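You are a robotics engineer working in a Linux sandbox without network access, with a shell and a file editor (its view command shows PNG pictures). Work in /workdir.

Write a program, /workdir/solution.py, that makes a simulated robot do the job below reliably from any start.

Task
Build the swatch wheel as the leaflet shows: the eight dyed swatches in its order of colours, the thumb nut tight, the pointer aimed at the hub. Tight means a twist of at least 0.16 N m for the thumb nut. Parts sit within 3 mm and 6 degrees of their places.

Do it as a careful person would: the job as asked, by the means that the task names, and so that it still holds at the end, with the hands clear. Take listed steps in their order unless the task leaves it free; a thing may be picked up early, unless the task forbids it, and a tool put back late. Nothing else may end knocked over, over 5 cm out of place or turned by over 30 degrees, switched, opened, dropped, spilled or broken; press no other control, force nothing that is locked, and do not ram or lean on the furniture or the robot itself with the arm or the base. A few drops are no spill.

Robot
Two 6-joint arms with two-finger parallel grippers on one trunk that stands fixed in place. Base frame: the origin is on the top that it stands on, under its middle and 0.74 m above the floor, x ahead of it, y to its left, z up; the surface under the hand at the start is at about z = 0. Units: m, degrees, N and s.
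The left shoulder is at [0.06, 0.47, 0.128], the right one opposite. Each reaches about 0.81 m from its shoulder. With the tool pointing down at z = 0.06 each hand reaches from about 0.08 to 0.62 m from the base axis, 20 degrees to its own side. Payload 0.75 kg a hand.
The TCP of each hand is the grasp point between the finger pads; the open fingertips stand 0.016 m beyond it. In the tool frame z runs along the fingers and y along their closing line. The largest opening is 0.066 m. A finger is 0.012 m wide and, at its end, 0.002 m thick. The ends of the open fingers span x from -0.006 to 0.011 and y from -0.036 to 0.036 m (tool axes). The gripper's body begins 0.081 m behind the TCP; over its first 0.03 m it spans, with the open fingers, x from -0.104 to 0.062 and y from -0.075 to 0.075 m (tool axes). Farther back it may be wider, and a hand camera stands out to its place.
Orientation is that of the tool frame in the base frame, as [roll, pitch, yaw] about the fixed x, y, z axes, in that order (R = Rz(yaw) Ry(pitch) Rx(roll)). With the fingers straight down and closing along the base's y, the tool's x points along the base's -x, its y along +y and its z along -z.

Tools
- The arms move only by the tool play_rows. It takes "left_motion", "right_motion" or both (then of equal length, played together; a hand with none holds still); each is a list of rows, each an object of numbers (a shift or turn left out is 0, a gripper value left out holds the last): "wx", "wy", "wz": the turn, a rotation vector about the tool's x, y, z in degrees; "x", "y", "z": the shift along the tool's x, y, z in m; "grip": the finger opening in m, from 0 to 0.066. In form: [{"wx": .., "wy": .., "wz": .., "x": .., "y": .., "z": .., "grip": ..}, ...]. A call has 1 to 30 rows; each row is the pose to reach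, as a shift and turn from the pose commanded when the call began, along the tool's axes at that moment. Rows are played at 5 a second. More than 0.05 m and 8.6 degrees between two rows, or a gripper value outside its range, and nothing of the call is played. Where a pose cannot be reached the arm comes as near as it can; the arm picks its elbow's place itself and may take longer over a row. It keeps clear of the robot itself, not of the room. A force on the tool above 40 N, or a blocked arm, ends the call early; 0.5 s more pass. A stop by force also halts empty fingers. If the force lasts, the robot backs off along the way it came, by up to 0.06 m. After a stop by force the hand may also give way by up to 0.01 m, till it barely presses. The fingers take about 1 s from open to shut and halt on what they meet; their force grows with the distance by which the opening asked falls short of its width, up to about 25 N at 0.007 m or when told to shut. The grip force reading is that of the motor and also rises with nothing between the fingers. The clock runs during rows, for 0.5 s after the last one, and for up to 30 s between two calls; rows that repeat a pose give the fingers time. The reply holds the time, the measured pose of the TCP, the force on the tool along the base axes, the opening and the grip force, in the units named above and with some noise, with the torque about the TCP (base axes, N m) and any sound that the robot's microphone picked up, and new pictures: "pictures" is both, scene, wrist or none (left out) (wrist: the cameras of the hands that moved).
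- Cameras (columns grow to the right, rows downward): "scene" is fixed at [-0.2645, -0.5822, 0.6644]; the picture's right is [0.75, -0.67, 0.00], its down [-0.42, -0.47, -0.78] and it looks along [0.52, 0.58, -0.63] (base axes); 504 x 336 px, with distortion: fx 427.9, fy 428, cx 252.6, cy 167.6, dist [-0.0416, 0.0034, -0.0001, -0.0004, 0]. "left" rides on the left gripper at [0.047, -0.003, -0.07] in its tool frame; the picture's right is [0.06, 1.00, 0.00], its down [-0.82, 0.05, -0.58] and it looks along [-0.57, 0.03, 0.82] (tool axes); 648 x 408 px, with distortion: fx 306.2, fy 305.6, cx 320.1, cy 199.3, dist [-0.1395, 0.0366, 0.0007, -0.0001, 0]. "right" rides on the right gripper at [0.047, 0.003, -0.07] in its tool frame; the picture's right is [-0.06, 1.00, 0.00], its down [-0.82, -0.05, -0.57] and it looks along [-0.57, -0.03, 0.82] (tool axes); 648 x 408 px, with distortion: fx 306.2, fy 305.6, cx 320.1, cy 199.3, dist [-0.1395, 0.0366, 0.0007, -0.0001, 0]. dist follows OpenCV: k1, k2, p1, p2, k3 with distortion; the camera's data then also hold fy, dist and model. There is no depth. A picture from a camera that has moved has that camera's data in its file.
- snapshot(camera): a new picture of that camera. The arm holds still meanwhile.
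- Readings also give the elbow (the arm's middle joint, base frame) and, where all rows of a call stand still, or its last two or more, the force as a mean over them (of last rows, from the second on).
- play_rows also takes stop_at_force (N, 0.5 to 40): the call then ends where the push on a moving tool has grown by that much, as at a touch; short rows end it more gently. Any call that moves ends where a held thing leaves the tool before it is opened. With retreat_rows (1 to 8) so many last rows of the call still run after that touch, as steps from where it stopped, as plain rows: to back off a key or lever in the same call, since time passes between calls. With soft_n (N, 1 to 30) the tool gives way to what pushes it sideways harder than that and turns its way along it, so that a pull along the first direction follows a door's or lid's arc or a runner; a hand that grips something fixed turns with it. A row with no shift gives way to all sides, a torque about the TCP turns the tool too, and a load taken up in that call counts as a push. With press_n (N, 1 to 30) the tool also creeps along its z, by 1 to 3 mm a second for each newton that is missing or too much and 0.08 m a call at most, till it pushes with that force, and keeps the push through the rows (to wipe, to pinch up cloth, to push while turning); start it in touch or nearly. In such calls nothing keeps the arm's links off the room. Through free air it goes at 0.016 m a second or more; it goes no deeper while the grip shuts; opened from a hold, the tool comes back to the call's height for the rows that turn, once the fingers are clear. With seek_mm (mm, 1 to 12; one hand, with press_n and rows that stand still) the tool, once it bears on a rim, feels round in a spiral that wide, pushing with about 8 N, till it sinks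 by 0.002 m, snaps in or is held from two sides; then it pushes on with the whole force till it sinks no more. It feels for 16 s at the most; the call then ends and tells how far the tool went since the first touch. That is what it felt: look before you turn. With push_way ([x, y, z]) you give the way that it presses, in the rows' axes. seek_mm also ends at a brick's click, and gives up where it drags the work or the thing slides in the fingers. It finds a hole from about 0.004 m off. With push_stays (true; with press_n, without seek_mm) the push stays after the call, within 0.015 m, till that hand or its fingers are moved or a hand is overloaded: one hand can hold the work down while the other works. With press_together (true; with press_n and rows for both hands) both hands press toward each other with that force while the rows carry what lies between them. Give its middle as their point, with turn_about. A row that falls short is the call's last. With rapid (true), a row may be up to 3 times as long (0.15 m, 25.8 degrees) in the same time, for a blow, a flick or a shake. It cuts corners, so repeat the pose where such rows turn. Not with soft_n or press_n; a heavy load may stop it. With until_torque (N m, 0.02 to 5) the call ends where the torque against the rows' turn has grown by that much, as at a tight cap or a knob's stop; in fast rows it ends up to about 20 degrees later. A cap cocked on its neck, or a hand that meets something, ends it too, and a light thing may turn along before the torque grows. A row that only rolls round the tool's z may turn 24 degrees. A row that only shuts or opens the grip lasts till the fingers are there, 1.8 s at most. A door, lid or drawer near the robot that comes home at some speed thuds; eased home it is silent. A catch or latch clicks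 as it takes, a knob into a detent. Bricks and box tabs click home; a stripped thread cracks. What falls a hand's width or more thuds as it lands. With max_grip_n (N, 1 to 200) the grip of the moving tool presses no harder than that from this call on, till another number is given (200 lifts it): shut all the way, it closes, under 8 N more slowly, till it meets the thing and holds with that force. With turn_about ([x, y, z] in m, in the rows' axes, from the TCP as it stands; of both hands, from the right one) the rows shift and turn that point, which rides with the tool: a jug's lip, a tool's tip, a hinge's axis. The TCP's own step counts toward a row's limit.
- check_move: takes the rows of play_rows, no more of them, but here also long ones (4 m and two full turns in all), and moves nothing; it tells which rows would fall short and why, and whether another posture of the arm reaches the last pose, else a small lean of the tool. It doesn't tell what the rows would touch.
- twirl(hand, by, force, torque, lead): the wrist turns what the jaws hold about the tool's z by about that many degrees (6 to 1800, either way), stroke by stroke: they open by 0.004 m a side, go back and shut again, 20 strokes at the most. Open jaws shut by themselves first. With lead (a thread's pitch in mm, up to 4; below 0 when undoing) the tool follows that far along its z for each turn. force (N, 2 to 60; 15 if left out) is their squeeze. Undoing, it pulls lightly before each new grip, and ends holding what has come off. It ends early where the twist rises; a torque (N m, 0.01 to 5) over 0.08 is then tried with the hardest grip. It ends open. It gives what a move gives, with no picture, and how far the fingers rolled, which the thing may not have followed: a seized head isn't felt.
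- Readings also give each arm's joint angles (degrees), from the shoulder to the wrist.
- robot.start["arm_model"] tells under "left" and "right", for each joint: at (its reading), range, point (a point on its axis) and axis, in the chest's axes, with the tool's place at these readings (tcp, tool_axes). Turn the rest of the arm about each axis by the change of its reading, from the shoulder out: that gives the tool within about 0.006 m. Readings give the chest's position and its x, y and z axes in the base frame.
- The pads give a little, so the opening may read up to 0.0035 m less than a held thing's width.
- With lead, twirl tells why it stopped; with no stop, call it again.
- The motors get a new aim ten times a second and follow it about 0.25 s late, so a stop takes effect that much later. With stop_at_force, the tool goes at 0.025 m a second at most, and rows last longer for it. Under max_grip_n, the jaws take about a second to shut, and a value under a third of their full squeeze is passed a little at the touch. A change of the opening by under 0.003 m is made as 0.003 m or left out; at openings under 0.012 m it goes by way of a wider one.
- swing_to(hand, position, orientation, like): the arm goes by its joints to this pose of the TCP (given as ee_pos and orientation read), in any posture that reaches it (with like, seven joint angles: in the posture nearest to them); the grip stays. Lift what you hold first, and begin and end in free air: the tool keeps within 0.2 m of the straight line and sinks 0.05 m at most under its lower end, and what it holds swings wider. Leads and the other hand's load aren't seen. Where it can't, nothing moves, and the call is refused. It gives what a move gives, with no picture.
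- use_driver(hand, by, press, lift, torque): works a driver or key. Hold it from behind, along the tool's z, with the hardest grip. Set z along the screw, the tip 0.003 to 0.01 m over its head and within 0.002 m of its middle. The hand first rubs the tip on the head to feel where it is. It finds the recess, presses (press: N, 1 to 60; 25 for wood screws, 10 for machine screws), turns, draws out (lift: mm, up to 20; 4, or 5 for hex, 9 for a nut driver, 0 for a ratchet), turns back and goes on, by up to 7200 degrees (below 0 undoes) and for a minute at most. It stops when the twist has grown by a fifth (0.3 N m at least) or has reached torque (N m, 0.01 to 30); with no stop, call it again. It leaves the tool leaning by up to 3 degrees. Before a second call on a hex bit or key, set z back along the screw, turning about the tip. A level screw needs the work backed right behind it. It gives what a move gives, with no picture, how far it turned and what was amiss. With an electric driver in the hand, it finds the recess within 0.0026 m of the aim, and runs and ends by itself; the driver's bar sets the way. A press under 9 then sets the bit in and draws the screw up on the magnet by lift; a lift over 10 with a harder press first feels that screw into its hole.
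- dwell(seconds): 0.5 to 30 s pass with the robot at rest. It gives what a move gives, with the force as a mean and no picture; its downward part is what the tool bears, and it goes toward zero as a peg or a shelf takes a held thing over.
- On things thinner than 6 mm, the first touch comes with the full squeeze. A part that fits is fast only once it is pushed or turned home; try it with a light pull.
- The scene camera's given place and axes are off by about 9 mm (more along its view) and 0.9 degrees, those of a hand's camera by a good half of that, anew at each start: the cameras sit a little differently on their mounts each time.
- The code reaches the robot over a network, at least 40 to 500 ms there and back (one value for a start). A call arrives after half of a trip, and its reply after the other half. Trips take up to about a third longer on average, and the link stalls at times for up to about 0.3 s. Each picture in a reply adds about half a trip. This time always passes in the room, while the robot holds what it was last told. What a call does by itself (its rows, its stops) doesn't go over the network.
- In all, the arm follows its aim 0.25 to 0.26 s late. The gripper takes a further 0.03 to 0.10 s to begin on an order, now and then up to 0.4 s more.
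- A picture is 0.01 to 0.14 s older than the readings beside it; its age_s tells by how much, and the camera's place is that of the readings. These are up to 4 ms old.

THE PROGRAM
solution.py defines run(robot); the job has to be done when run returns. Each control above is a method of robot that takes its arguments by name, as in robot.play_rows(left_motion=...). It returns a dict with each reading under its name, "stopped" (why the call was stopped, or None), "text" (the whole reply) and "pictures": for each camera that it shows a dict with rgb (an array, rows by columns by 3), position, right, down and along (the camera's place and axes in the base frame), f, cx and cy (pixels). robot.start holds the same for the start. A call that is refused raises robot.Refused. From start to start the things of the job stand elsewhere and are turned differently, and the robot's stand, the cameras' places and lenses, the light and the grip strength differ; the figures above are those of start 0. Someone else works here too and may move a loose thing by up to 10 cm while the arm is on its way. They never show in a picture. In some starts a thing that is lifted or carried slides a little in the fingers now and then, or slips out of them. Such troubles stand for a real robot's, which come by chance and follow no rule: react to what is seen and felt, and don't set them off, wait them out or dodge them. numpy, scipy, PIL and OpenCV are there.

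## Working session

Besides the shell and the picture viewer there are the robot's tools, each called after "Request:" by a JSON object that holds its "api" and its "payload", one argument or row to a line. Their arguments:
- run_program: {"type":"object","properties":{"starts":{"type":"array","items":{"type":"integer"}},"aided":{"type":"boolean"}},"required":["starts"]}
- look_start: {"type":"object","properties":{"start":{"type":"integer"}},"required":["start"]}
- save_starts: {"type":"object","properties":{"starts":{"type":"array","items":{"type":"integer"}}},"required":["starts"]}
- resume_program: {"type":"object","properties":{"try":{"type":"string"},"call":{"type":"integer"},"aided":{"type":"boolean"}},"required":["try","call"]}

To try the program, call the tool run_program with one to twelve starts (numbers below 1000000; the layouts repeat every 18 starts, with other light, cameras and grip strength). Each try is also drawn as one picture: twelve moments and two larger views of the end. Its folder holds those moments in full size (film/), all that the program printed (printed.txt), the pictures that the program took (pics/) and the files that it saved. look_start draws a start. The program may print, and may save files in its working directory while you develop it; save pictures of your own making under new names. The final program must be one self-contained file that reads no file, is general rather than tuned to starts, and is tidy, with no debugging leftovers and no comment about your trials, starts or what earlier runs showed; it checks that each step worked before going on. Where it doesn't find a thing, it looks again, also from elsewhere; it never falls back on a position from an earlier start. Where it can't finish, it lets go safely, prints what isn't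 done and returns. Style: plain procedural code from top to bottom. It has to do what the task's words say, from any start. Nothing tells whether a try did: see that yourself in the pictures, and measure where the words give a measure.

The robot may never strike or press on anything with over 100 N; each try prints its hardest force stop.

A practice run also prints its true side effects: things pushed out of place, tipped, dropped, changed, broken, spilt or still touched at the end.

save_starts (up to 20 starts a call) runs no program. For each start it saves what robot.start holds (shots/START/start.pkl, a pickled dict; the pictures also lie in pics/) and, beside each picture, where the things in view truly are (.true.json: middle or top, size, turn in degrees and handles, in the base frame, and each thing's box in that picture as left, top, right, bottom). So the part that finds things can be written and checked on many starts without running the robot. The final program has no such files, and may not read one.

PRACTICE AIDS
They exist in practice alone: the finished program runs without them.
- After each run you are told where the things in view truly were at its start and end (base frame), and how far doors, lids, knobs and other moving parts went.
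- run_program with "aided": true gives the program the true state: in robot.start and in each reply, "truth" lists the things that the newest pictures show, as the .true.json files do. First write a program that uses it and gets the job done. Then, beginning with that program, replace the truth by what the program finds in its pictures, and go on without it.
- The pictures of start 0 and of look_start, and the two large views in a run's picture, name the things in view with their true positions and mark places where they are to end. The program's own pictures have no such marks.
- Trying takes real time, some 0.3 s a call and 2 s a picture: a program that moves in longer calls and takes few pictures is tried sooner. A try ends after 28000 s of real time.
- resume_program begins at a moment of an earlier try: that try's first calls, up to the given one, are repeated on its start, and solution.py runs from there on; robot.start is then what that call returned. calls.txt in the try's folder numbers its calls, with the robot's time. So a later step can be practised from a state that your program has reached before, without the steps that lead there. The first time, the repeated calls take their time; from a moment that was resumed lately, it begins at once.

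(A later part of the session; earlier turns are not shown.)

```bash
cd /workdir && ls && cat build.sh && cat src/a_geo.py src/b_shapes.py
```

```text
ba0.py
ba1.py
build.sh
dev.py
devlib.py
exp.py
fing.py
fing2.py
kin0.py
kin1.py
kin2.py
ld.py
mont.py
pics
runs
shape0.py
shots
solution.py
src
start0
tmp
#!/bin/bash
cd /workdir
if [ -z "$1" ]; then cat src/*.py > solution.py; else cat src/*.py dev.py "$1" > solution.py; fi
python3 -m py_compile solution.py
import cv2
import numpy as np
from scipy.optimize import least_squares
from scipy.spatial import ConvexHull
from scipy.spatial.transform import Rotation

# ---------------------------------------------------------------- poses (4 x 4, metres, radians)

DEG = np.pi / 180
UP = np.array([0.0, 0.0, 1.0])


def pose(place=(0, 0, 0), axes=None):
    T = np.eye(4)
    T[:3, 3] = place
    if axes is not None:
        T[:3, :3] = axes
    return T


def turn(vector):
    return cv2.Rodrigues(np.asarray(vector, float))[0]


def turn_of(axes):
    return Rotation.from_matrix(axes[:3, :3]).as_rotvec()


def flat(x, y, z, yaw=0.0):
    return pose((x, y, z), turn((0, 0, yaw)))


def inv(T):
    return pose(-T[:3, :3].T @ T[:3, 3], T[:3, :3].T)


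def carry(T, points):
    return np.asarray(points) @ T[:3, :3].T + T[:3, 3]


def nudge(T, step):
    """Shifts a pose by step[:3] and turns it about its own origin by step[3:], in outer axes."""
    return pose(T[:3, 3] + step[:3], turn(step[3:]) @ T[:3, :3])


def offset(T, origin):
    """The step that nudges origin to T."""
    return np.r_[T[:3, 3] - origin[:3, 3], turn_of(T[:3, :3] @ origin[:3, :3].T)]


def yaw_of(T):
    return np.arctan2(T[1, 0], T[0, 0])


def tilt_of(T):
    return np.arccos(np.clip(T[2, 2], -1, 1))


def wrap(angle, period=2 * np.pi):
    return (angle + period / 2) % period - period / 2


def norm(v):
    return np.linalg.norm(v, axis=-1)


def unit(v):
    return v / (norm(v)[..., None] + 1e-12)


def heading(angle):
    return np.stack([np.cos(angle), np.sin(angle), np.zeros_like(angle)], -1)


# ---------------------------------------------------------------- the kit

TABLE, BOARD = 0.0, 0.009
POCKET_RADIUS, SOCKET_RADIUS, AXLE_TOP = 0.063, 0.118, 0.097
# Pockets counter-clockwise from the pointer, as the leaflet shows from above, in the order of its steps 4 and 5.
POCKET = {'green': 5, 'yellow': 6, 'orange': 7, 'red': 0, 'pink': 1, 'purple': 2, 'blue': 3, 'teal': 4}
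# Height of each part's underside over that of the stand, once it is in its place.
SEAT = {'collar': 0.016, 'wheel': 0.036, 'swatch': 0.043, 'cover': 0.061, 'spacer': 0.079, 'nut': 0.089,
        'pointer': 0.004}
PARTS = ['stand', 'collar', 'wheel', *POCKET, 'cover', 'spacer', 'nut', 'pointer']


def kind_of(name):
    return 'swatch' if name in POCKET else name


def circle(radius, corners=48, phase=0.0):
    return heading(phase + np.arange(corners) * 2 * np.pi / corners)[:, :2] * radius


def box(x0, x1, half):
    return np.array([(x0, -half), (x1, -half), (x1, half), (x0, half)])


def wedge(inner, outer, margin):
    """An eighth of a disc with a flat inner end, its sides set in by the margin."""
    corner = inner * np.tan(np.pi / 8) - margin / np.cos(np.pi / 8)
    end = np.pi / 8 - np.arcsin(margin / outer)
    return np.r_[[(inner, -corner)], heading(np.linspace(-end, end, 9))[:, :2] * outer, [(inner, corner)]]


def edge(a, b, left, right, faces, smooth=False, step=0.003):
    """Rows of (point, tangent, normals and numbers of the faces left and right, seen only as a contour)."""
    a, b = np.asarray(a, float), np.asarray(b, float)
    count = max(1, round(float(norm(b - a)) / step))
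    points = a + (b - a) * ((np.arange(count) + 0.5) / count)[:, None]
    return np.c_[points, np.tile(np.r_[unit(b - a), left, right, faces, smooth], (count, 1))]


def prism(outline, z0, z1, top, side, step=0.003):
    """The edges of an upright prism; a face numbered -1 is not sought."""
    ahead = np.roll(outline, -1, 0)
    out = np.cross(np.c_[unit(ahead - outline), np.zeros(len(outline))], UP)
    rows = []
    for i, (a, b) in enumerate(zip(outline, ahead)):
        rows.append(edge((*a, z1), (*b, z1), UP, out[i], (top, side), step=step))
        if side >= 0:
            rows.append(edge((*a, z0), (*a, z1), out[i - 1], out[i], (side, side), out[i] @ out[i - 1] > 0.95, step))
            rows.append(edge((*b, z0), (*a, z0), -UP, out[i], (side, side), step=step))
    return np.vstack(rows)


def recess(outline, z, top, step=0.003):
    return prism(outline[::-1], z, z, top, -1, step)


def hull(points):
    return np.unique(ConvexHull(points).equations.round(7), axis=0)


def shape_of(edges, blocks):
    """A shape: its edges, and upright blocks (outline, bottom, top) that fill it."""
    corners = [np.array([(*p, z) for p in outline for z in (z0, z1)]) for outline, z0, z1 in blocks]
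    every = np.vstack(corners)
    return {'edges': np.vstack(edges), 'solids': [hull(c) for c in corners], 'corners': every,
            'radius': norm(every[:, :2]).max(), 'height': every[:, 2].max()}


def ring(radius, height, bore):
    return shape_of([prism(circle(radius), 0, height, 0, 1), recess(circle(bore, 24), height, 0)],
                    [(circle(radius, 24), 0, height)])


def kit():
    socket = box(0.1022, 0.1339, 0.0159)
    axle = prism(circle(0.005, 32), 0.026, 0.081, -1, 4)
    pockets = [wedge(0.0349, 0.0909, 0.001) @ turn((0, 0, k * np.pi / 4))[:2, :2] for k in range(8)]
    swatch = wedge(0.0359, 0.0897, 0.0023) - (POCKET_RADIUS, 0)
    post = box(-0.007, 0.007, 0.007)
    blade = np.array([(7, -7), (7, 7), (-12, 7), (-35, 0.4), (-35, -0.4), (-12, -7)]) * 0.001
    return {
        'stand': shape_of(
            [prism(circle(0.070, 96), 0, 0.0118, 7, 1), prism(circle(0.066, 96), 0, 0.0159, 0, -1),
             prism(socket, 0, 0.0256, 2, 3), recess(box(0.1095, 0.1265, 0.0085), 0.0256, 2), axle[axle[:, 14] > 0],
             edge((0.072, -0.0159, 0.0117), (0.102, -0.0159, 0.0117), UP, (0, -1, 0), (6, 3)),
             edge((0.102, 0.0159, 0.0117), (0.072, 0.0159, 0.0117), UP, (0, 1, 0), (6, 3))],
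            [(circle(0.070), 0, 0.0118), (circle(0.066, 24), 0, 0.0159), (socket, 0, 0.0256),
             (box(0, 0.1339, 0.0159), 0, 0.0117), (circle(0.005, 8), 0, AXLE_TOP)]),
        'collar': ring(0.020, 0.0197, 0.0053),
        'wheel': shape_of(
            [prism(circle(0.098, 96), 0, 0.0118, 0, 1), prism(circle(0.0158), 0.0068, 0.025, 2, 3),
             recess(circle(0.0055, 24), 0.025, 2), recess(circle(0.0337, 8, np.pi / 8), 0.0118, 0, 0.005),
             *[recess(pocket, 0.0118, 0, 0.005) for pocket in pockets]],
            [(circle(0.098), 0, 0.0118), (circle(0.0158, 16), 0, 0.025)]),
        'swatch': shape_of([prism(swatch, 0, 0.0172, 0, 1)], [(swatch, 0, 0.0172)]),
        'cover': shape_of(
            [prism(circle(0.0429, 72), 0, 0.0047, 0, 1), prism(circle(0.0177), 0.0047, 0.0173, 2, 3),
             recess(circle(0.0054, 24), 0.0173, 2)],
            [(circle(0.0429, 24), 0, 0.0047), (circle(0.0177, 24), 0, 0.0173)]),
        'spacer': ring(0.011, 0.0092, 0.0054),
        'nut': ring(0.0157, 0.0164, 0.0044),
        'pointer': shape_of([prism(post, 0, 0.065, -1, 1, 0.002), prism(blade, 0.065, 0.0665, 0, -1, 0.002)],
                            [(post, 0, 0.065), (blade, 0.065, 0.0665)]),
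    }


def finger(side):
    """The finger on one side of the tool, with its inner face at y = 0."""
    tip = np.array([(-1.05, 0, 15.65), (8.93, 0, 15.65), (8.93, 1.62, 15.65), (-1.05, 1.62, 15.65)])
    root = np.array([(-12.05, 3.02, -15), (15.04, 3.02, -15), (15.04, 15.11, -15), (-12.05, 15.11, -15)])
    bulge = np.array([(x, y, z) for x in (-15, 30) for y in (4, 40) for z in (-42, -70)])
    tip, root, bulge = (part[::side] * (0.001, 0.001 * side, 0.001) for part in (tip, root, bulge))
    out = [unit(np.cross(tip[(i + 1) % 4] - tip[i], tip[i] - root[i])) for i in range(4)]
    edges = [edge(tip[i], tip[(i + 1) % 4], UP, out[i], (0, 0), True, 0.001) for i in range(4)]
    edges += [edge(root[i], tip[i], out[i - 1], out[i], (0, 0), True, 0.002) for i in range(4)]
    return {'edges': np.vstack(edges), 'solids': [hull(np.r_[tip, tip + 2.7 * (root - tip)]), hull(bulge)]}


SHAPE = kit()
FINGER = {side: finger(side) for side in (1, -1)}
```

```bash
cd /workdir && cat src/c_edge.py src/d_arm.py dev.py
```

```text
# ---------------------------------------------------------------- fitting shapes to pictures

def project(view, points):
    """Pixels of points that are given in the camera's axes."""
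    k1, k2, p1, p2, k3 = view['dist']
    z = np.maximum(points[..., 2], 1e-3)
    x, y = points[..., 0] / z, points[..., 1] / z
    r2 = np.minimum(x * x + y * y, 3.0)
    k = 1 + r2 * (k1 + r2 * (k2 + r2 * k3))
    return np.stack([(x * k + 2 * p1 * x * y + p2 * (r2 + 2 * x * x)) * view['f'] + view['cx'],
                     (y * k + 2 * p2 * x * y + p1 * (r2 + 2 * y * y)) * view['fy'] + view['cy']], -1)


def rays(view, pixels):
    """Directions in the base frame in which pixels look."""
    lens = np.array([[view['f'], 0, view['cx']], [0, view['fy'], view['cy']], [0, 0, 1]])
    xy = cv2.undistortPoints(np.asarray(pixels, float).reshape(-1, 1, 2), lens, view['dist'])[:, 0]
    return np.c_[xy, np.ones(len(xy))] @ view['camera'][:3, :3].T


def on_level(view, pixels, z):
    way, eye = rays(view, pixels), view['camera'][:3, 3]
    return eye + way * ((z - eye[2]) / np.minimum(way[:, 2], -1e-3))[:, None]


def inside(view, pixels, margin=3):
    rows, columns = view['rgb'].shape[:2]
    return ((pixels > margin) & (pixels < (columns - 1 - margin, rows - 1 - margin))).all(-1)


def sample(image, pixels):
    grid = np.asarray(pixels, np.float32)
    out = cv2.remap(image, grid.reshape(len(grid), -1, 2), None, cv2.INTER_LINEAR,
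                    borderMode=cv2.BORDER_REPLICATE)
    return out.reshape(grid.shape[:-1] + image.shape[2:])


def hidden(points, eye, planes, grow):
    """Which points have a convex solid, grown by that much, between them and the eye."""
    depth = points @ planes[:, :3].T + planes[:, 3] - grow
    rate = (eye - points) @ planes[:, :3].T
    t = -depth / np.where(np.abs(rate) < 1e-12, 1e-12, rate)
    enter = np.where(rate < 0, t, 0).max(1)
    leave = np.where(rate >= 0, t, 1).min(1)
    return np.maximum(enter, 0) < np.minimum(leave, 1)


def in_sight(view, points, others):
    """Which points (base frame) lie in the picture and behind neither a finger nor one of the others."""
    local = carry(inv(view['camera']), points)
    seen = (local[:, 2] > 0.02) & inside(view, project(view, local))
    for shape, T, grow in view['blinds'] + [(shape, T, 0.001) for shape, T in others]:
        back = inv(T)
        eye, near = carry(back, view['camera'][:3, 3]), carry(back, points)
        for planes in shape['solids']:
            seen[seen] = ~hidden(near[seen], eye, planes, grow)
    return seen


def visible_edges(view, shape, T, others):
    """Rows of (point, tangent, way into the face that is seen, number of that face, row in the shape)."""
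    rows = shape['edges']
    eye = carry(inv(T), view['camera'][:3, 3])
    point, tangent, left, right = rows[:, 0:3], rows[:, 3:6], rows[:, 6:9], rows[:, 9:12]
    sight = unit(eye - point)
    on_left, on_right = (sight * left).sum(1), (sight * right).sum(1)
    smooth = rows[:, 14] > 0
    take_left = np.where(smooth, on_left > 0, on_left > 0.12)
    use = np.where(smooth, on_left * on_right < 0, take_left | (on_right > 0.12))
    use &= np.abs((sight * tangent).sum(1)) < 0.95
    for planes in shape['solids']:
        use[use] = ~hidden(point[use], eye, planes, -0.0003)
    use[use] = in_sight(view, carry(T, point[use]), others)
    inward = np.where(take_left[:, None], np.cross(left, tangent), np.cross(tangent, right))
    face = np.where(take_left, rows[:, 12], rows[:, 13])
    return np.c_[point, tangent, inward, face, np.arange(len(rows))][use & (face >= 0)]


def edge_pixels(view, edges, T):
    """Where the edges fall in the picture, and their normals there, pointing away from the face."""
    M = inv(view['camera']) @ T
    at = project(view, carry(M, edges[:, :3]))
    along = unit(project(view, carry(M, edges[:, :3] + 1e-4 * edges[:, 3:6])) - at)
    normal = along[:, ::-1] * (1, -1)
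    into = project(view, carry(M, edges[:, :3] + 1e-4 * edges[:, 6:9])) - at
    return at, normal * np.where((normal * into).sum(1) > 0, -1, 1)[:, None]


def match_edges(view, edges, T, reach):
    """Seeks each edge within reach pixels, where the colour of its face ends. Gives pixel, normal, contrast."""
    at, normal = edge_pixels(view, edges, T)
    steps = np.arange(-reach - 3, reach + 3.01, 0.5)
    line = at[:, None] + steps[:, None] * normal[:, None]
    side = (normal[:, ::-1] * (1, -1))[:, None]
    colour = (sample(view['soft'], line + side) + sample(view['soft'], line) + sample(view['soft'], line - side)) / 3
    within = sample(view['soft'], at - normal * min(2 + reach / 3, 5))
    own = np.zeros_like(within)
    for face in np.unique(edges[:, 9]):
        own[edges[:, 9] == face] = np.median(within[edges[:, 9] == face], 0)
    change = colour[:, 4:] - colour[:, :-4]
    strength = norm(change)
    leaving = norm(colour[:, 8:] - own[:, None]) - norm(colour[:, :-8] - own[:, None]) > 0
    middle, before, after = strength[:, 2:-2], strength[:, 1:-3], strength[:, 3:-1]
    steps = steps[4:-4]
    score = np.sqrt(middle) * (leaving & (middle >= before) & (middle >= after)) * np.exp(-(steps / reach) ** 2)
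    best, row = score.argmax(1), np.arange(len(at))
    a, b, c = before[row, best], middle[row, best], after[row, best]
    shift = steps[best] + 0.5 * np.clip(0.5 * (a - c) / np.minimum(a - 2 * b + c, -1e-6), -0.5, 0.5)
    return at + shift[:, None] * normal, normal, np.where(score[row, best] > 0, b, 0)


def edge_errors(view, points, T, pixels, normal):
    """Distances in pixels from the points to their edges, and how these change with a nudge of T."""
    back = inv(view['camera'])
    world = carry(T, points)
    local = carry(back, world)
    at = project(view, local)
    slope = np.stack([((project(view, local + 1e-5 * axis) - at) * normal).sum(1) / 1e-5
                      for axis in back[:3, :3].T], 1)
    return ((at - pixels) * normal).sum(1), np.c_[slope, np.cross(world - T[:3, 3], slope)]


def fit(view, shape, guess, doubt, others=(), reaches=(10, 7, 5, 3, 2)):
    """Moves a shape from a guess, known to within doubt (a sigma for each part of a nudge), onto its edges.

    Gives its pose, the share of its edges in sight that were found, their count, and what they tell of the pose.
    """
    T, prior = guess, np.diag(np.asarray(doubt, float) ** -2)
    for reach in reaches:
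        edges = visible_edges(view, shape, T, others)
        if len(edges) < 12:
            return {'pose': T, 'share': 0.0, 'count': 0, 'weight': np.zeros((6, 6))}
        pixels, normal, contrast = match_edges(view, edges, T, reach)
        trust = np.clip((contrast - 4) / 20, 0, 1) * np.where(edges[:, 2] < 1e-4, 0.4, 1)
        for _ in range(3):
            error, slope = edge_errors(view, edges[:, :3], T, pixels, normal)
            weighed = slope.T * trust / (1 + (4 * error / reach) ** 2)
            T = nudge(T, -np.linalg.solve(weighed @ slope + prior, weighed @ error + prior @ offset(T, guess)))
    found = (np.abs(error) < 1.2) & (contrast > 6)
    return {'pose': T, 'share': found.mean(), 'count': len(edges), 'weight': weighed @ slope}


# ---------------------------------------------------------------- the arms

HANDS = ('left', 'right')
OPEN = 0.066
UPPER_ARM, FOREARM, HAND = np.array([0.06, 0.0, 0.3]), 0.3, 0.2
JOINT_LOW = np.array([-100, -95, 24, -100, 15, -170]) * DEG
JOINT_HIGH = np.array([100, 66, 165, 100, 122, 170]) * DEG
# How far a joint stays behind its aim through friction, and how far it sags under the arm's weight.
FRICTION = np.array([0.22, 0.38, 0.42, 0.17, 0.12, 0.28]) * DEG
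SAG_SHOULDER, SAG_ELBOW = 2.0 * DEG, 0.5 * DEG


def read_pose(reply, hand):
    axes = Rotation.from_euler('xyz', reply[hand + '_orientation'], degrees=True).as_matrix()
    return pose(reply[hand + '_ee_pos'], axes)


def linkage(arm, q):
    """The tool's pose at these joint angles, and a point and the axis of each joint."""
    waist = turn((0, 0, q[0]))
    elbow = arm['shoulder'] + waist @ turn((0, q[1], 0)) @ UPPER_ARM
    fore = waist @ turn((0, q[1] + q[2], 0))
    wrist = elbow + FOREARM * fore[:, 2]
    rolled = fore @ turn((0, 0, q[3]))
    axes = rolled @ turn((0, q[4], 0)) @ turn((0, 0, q[5]))
    return (pose(wrist + HAND * axes[:, 2], axes),
            np.array([arm['shoulder'], arm['shoulder'], elbow, wrist, wrist, wrist]),
            np.array([UP, waist[:, 1], waist[:, 1], fore[:, 2], rolled[:, 1], axes[:, 2]]))


def jacobian(arm, q, point):
    _, points, axes = linkage(arm, q)
    return np.c_[np.cross(axes, point - points), axes].T


def joints_of(arm, T):
    """Joint angles, elbow up, for a pose as the motors read it; beyond the arm's reach the elbow is straight."""
    wrist = T[:3, 3] - HAND * T[:3, 2] - arm['shoulder']
    upper, span = norm(UPPER_ARM), norm(wrist)
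    waist = np.arctan2(wrist[1], wrist[0])
    rise = np.arctan2(norm(wrist[:2]), wrist[2]) - np.arccos(
        np.clip((upper ** 2 + span ** 2 - FOREARM ** 2) / (2 * upper * span), -1, 1))
    fore = rise + np.arccos(np.clip((span ** 2 - upper ** 2 - FOREARM ** 2) / (2 * upper * FOREARM), -1, 1))
    M = (turn((0, 0, waist)) @ turn((0, fore, 0))).T @ T[:3, :3]
    shoulder = rise - np.arctan2(UPPER_ARM[0], UPPER_ARM[2])
    return np.array([waist, shoulder, fore - shoulder, np.arctan2(M[1, 2], M[0, 2]),
                     np.arccos(np.clip(M[2, 2], -1, 1)), np.arctan2(M[2, 1], -M[2, 0])])


def footing(arm):
    """Carries poses of the arm as drawn to where its foot truly stands."""
    return nudge(pose(arm['shoulder']), arm['error'][6:12]) @ pose(-arm['shoulder'])


def true_pose(arm, q):
    return footing(arm) @ linkage(arm, q + arm['error'][:6])[0]


def joints_for(arm, T):
    """What the joints read when the tool is truly at T."""
    return joints_of(arm, inv(footing(arm)) @ T) - arm['error'][:6]


def slack(q):
    """How far the joints are from their nearest end; below 0 where they cannot be."""
    return min((q - JOINT_LOW).min(), (JOINT_HIGH - q).min())


def tool(arm):
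    return true_pose(arm, arm['q'])


def sag(arm, q):
    reach = norm((linkage(arm, q)[1][3] - arm['shoulder'])[:2])
    return np.array([0, SAG_SHOULDER * reach, SAG_ELBOW, 0, 0, 0])


def take_in(job, reply):
    job['reply'] = reply
    for hand in HANDS:
        arm = job[hand]
        arm['q'], arm['gap'] = joints_of(arm, read_pose(reply, hand)), reply[hand + '_finger_gap']
    return reply


def play(job, arm, aims, grip=None, **options):
    """Plays joint aims as rows; tells whether all were played."""
    for first in range(0, len(aims), 30):
        rows, back = [], inv(linkage(arm, arm['aim'])[0])
        for aim in aims[first:first + 30]:
            step = back @ linkage(arm, aim)[0]
            rows.append(dict(zip(('x', 'y', 'z', 'wx', 'wy', 'wz'), map(float, np.r_[step[:3, 3], turn_of(step) / DEG]))))
            if grip is not None:
                rows[-1]['grip'] = float(np.clip(grip, 0, OPEN))
        reply = take_in(job, job['robot'].play_rows(**{arm['hand'] + '_motion': rows}, **options))
        if reply['stopped'] or 'out of reach' in reply['text']:
            arm['aim'], arm['aim known'] = arm['q'] - sag(arm, arm['q']), False
            return False
        arm['aim'] = aim
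    return True


def follow(job, arm, path, speed=0.04, grip=None, **options):
    """Leads the joints through a path of angles, at most speed metres a row, aiming ahead of sag and friction."""
    aims, aim, q = [], arm['aim'], arm['q']
    for goal in path:
        way = np.sign(goal - q) * (np.abs(goal - q) > 0.02 * DEG)
        end = goal - sag(arm, goal) + way * arm['friction']
        start = q - sag(arm, q) + way * arm['friction']
        for count in range(1, 200):
            rows = [start + (end - start) * (i + 1) / count for i in range(count)]
            poses = [linkage(arm, row)[0] for row in [aim] + rows]
            steps = np.array([offset(a, b) for a, b in zip(poses[1:], poses)])
            if (norm(steps[:, :3]).max() < 0.048 and norm(steps[:, 3:]).max() < 8.4 * DEG
                    and norm(true_pose(arm, goal)[:3, 3] - true_pose(arm, q)[:3, 3]) <= speed * count):
                break
        aims, aim, q = aims + rows, end, goal
    return play(job, arm, aims + [aim], grip, **options)


def slide(job, arm, goal, speed=0.02, grip=None, **options):
    """Takes the tool along a straight line."""
    start = tool(arm)
    step = offset(goal, start)
    count = int(np.ceil(max(norm(step[:3]) / speed, norm(step[3:]) / (7 * DEG)) + 1e-6))
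    path = [joints_for(arm, nudge(start, step * (i + 1) / count)) for i in range(count)]
    return follow(job, arm, path, 0.045, grip, **options)


def trim(job, arm, goal, point=(0, 0, 0), across=0.0003, height=0.001, tilt=0.8 * DEG):
    """Brings a point of the tool to where it is with the tool at goal.

    The large joints stick and jump, so the wrist makes the last small steps across and the shoulder those in height.
    """
    want = goal @ pose(point)
    scale = np.array([across, across, height, tilt, tilt, 0.4 * DEG])
    for attempt in range(9):
        now = tool(arm) @ pose(point)
        error = offset(want, now) / scale
        if np.abs(error).max() < 1 or attempt == 8:
            return np.abs(error).max() < 2
        J = jacobian(arm, arm['q'], now[:3, 3]) / scale[:, None]
        for free in ([3, 4, 5], [1, 3, 4, 5], [0, 1, 3, 4, 5], [0, 1, 2, 3, 4, 5]):
            step = np.zeros(6)
            step[free] = np.linalg.lstsq(J[:, free], error, rcond=None)[0]
            if np.abs(J @ step - error).max() < 0.8:
                break
        step[np.abs(J * step).max(0) < 0.4] = 0
        before = arm['q']
        follow(job, arm, [before + step])
        moved = (arm['q'] - before) * np.sign(step)
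        arm['friction'] = np.clip(arm['friction'] + 0.5 * (np.abs(step) - moved), 0.3 * FRICTION, 2 * FRICTION)


def set_grip(job, arm, opening, **options):
    play(job, arm, [arm['aim']] * 2, opening, **options)


def swing(job, arm, q):
    """Takes the arm to joint angles by the robot's own way, after which its aim is known exactly."""
    aim = q - sag(arm, q)
    T = linkage(arm, aim)[0]
    mirror = np.array([-1, 1, 1, -1, 1, -1]) if arm['hand'] == 'left' else 1
    take_in(job, job['robot'].swing_to(
        hand=arm['hand'], position=T[:3, 3].tolist(), like=np.insert(aim * mirror / DEG, 2, 0).tolist(),
        orientation=Rotation.from_matrix(T[:3, :3]).as_euler('xyz', degrees=True).tolist()))
    arm['aim'], arm['aim known'] = aim, True


def camera_pose(picture):
    axes = np.c_[picture['right'], picture['down'], picture['along']]
    return pose(picture['position'], Rotation.from_matrix(axes).as_matrix())


def aim_view(arm, view):
    """Sets a view's camera and the fingers that block it from what is known of the arm."""
    view['tool'] = true_pose(arm, view['q'])
    view['camera'] = view['tool'] @ nudge(arm['mount'], arm['error'][12:])
    view['blinds'] = [(FINGER[side], view['tool'] @ pose((0, side * view['gap'] / 2, 0)), 0.0012) for side in FINGER]
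    return view


def look(job, arm):
    reply = take_in(job, job['robot'].snapshot(camera=arm['hand']))
    view = dict(reply['pictures'][arm['hand']], hand=arm['hand'], q=arm['q'], gap=arm['gap'])
    view['dist'] = np.asarray(view['dist'], float)
    view['soft'] = cv2.GaussianBlur(view['rgb'].astype(np.float32), (0, 0), 0.7)
    return aim_view(arm, view)


def begin(robot):
    start = robot.start
    job = {'robot': robot, 'at': {}, 'placed': []}
    for hand in HANDS:
        job[hand] = {'hand': hand, 'error': np.zeros(18), 'friction': FRICTION.copy(), 'holds': None,
                     'shoulder': np.add(start['chest position'], start['arm_model'][hand]['point'][1]),
                     'mount': inv(read_pose(start, hand)) @ camera_pose(start['pictures'][hand])}
    take_in(job, start)
    return job


import pickle, time, traceback, sys, os
class Tap:
    def __init__(s, r):
        s.r=r; s.Refused=r.Refused; s.start=r.start; s.log=[]; s.n=0; s.rec('start',{},r.start); s.truth={}; s.tr(r.start)
    def tr(s,q):
        for t in q.get('truth') or []: s.truth[t['name'].replace(' swatch','').replace('wheel stand','stand').replace('pointer post','pointer').split()[-1]]=t
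    def rec(s,name,kw,r):
        q=dict(r); q['call']=(name,kw); q['pictures']={c:dict(p,rgb=cv2.imencode('.png',p['rgb'])[1]) for c,p in (r.get('pictures') or {}).items()}; s.log.append(q)
    def __getattr__(s,name):
        def f(**kw):
            s.n+=1
            try: r=getattr(s.r,name)(**kw)
            except s.Refused as e:
                s.log.append(dict(call=(name,kw),refused=str(e),pictures={})); note('REFUSED',name,e); raise
            s.rec(name,kw,r); s.tr(r)
            extra=[l for l in r['text'].split('\n') if not l.startswith(('left_','right_','chest ','time:','pictures','left joints allow','right joints allow','truth'))]
            if extra or r.get('stopped'): note('  TEXT',name,r.get('stopped'),' | '.join(extra)[:500])
            return r
        return f
TAP=None; OUT=[]
def note(*a):
    with np.printoptions(precision=2,suppress=True,linewidth=200):
        OUT.append(f"[{TAP.n} {TAP.log[-1].get('time',0):.0f}s] "+' '.join(f'{x:.2f}' if isinstance(x,float) else str(x) for x in a))
def mm(v): return np.asarray(v)*([1e3]*3+[57.3]*3)[:len(v)]
def truth_pose(name):
    t=TAP.truth[name]; a=t['yaw']*DEG; c=np.array(t['centre'])+heading(a)*{'stand':-0.032,'pointer':0.0145}.get(name,0)
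    return flat(c[0],c[1],c[2]-t['size'][2]/2,a)
def say_truth(name):
    t=TAP.truth.get(name); note('   truth',name,t and (t['centre'],t['yaw'],t['tilt'],t['foot_top_z']),t and {k:v for k,v in t.items() if k not in('name','centre','size','yaw','tilt','foot_top_z','box')} or '')
def checkpoint(job,tag):
    pickle.dump({k:v for k,v in job.items() if k!='robot'},open(f'ck_{tag}.pkl','wb')); note('CHECKPOINT',tag,'call',TAP.n)
def restore(robot,path):
    job=pickle.load(open(path,'rb')); job['robot']=robot; take_in(job,robot.start); return job
def dev_run(robot,body):
    global TAP
    TAP=Tap(robot); OUT.clear(); t0=time.time(); c0=time.process_time()
    try: body(TAP)
    except Exception: note(traceback.format_exc()); print(traceback.format_exc()[-700:])
    finally:
        note('real',time.time()-t0,'cpu',time.process_time()-c0)
        pickle.dump(TAP.log,open('log.pkl','wb')); open('notes.txt','w').write('\n'.join(OUT)+'\n')
```

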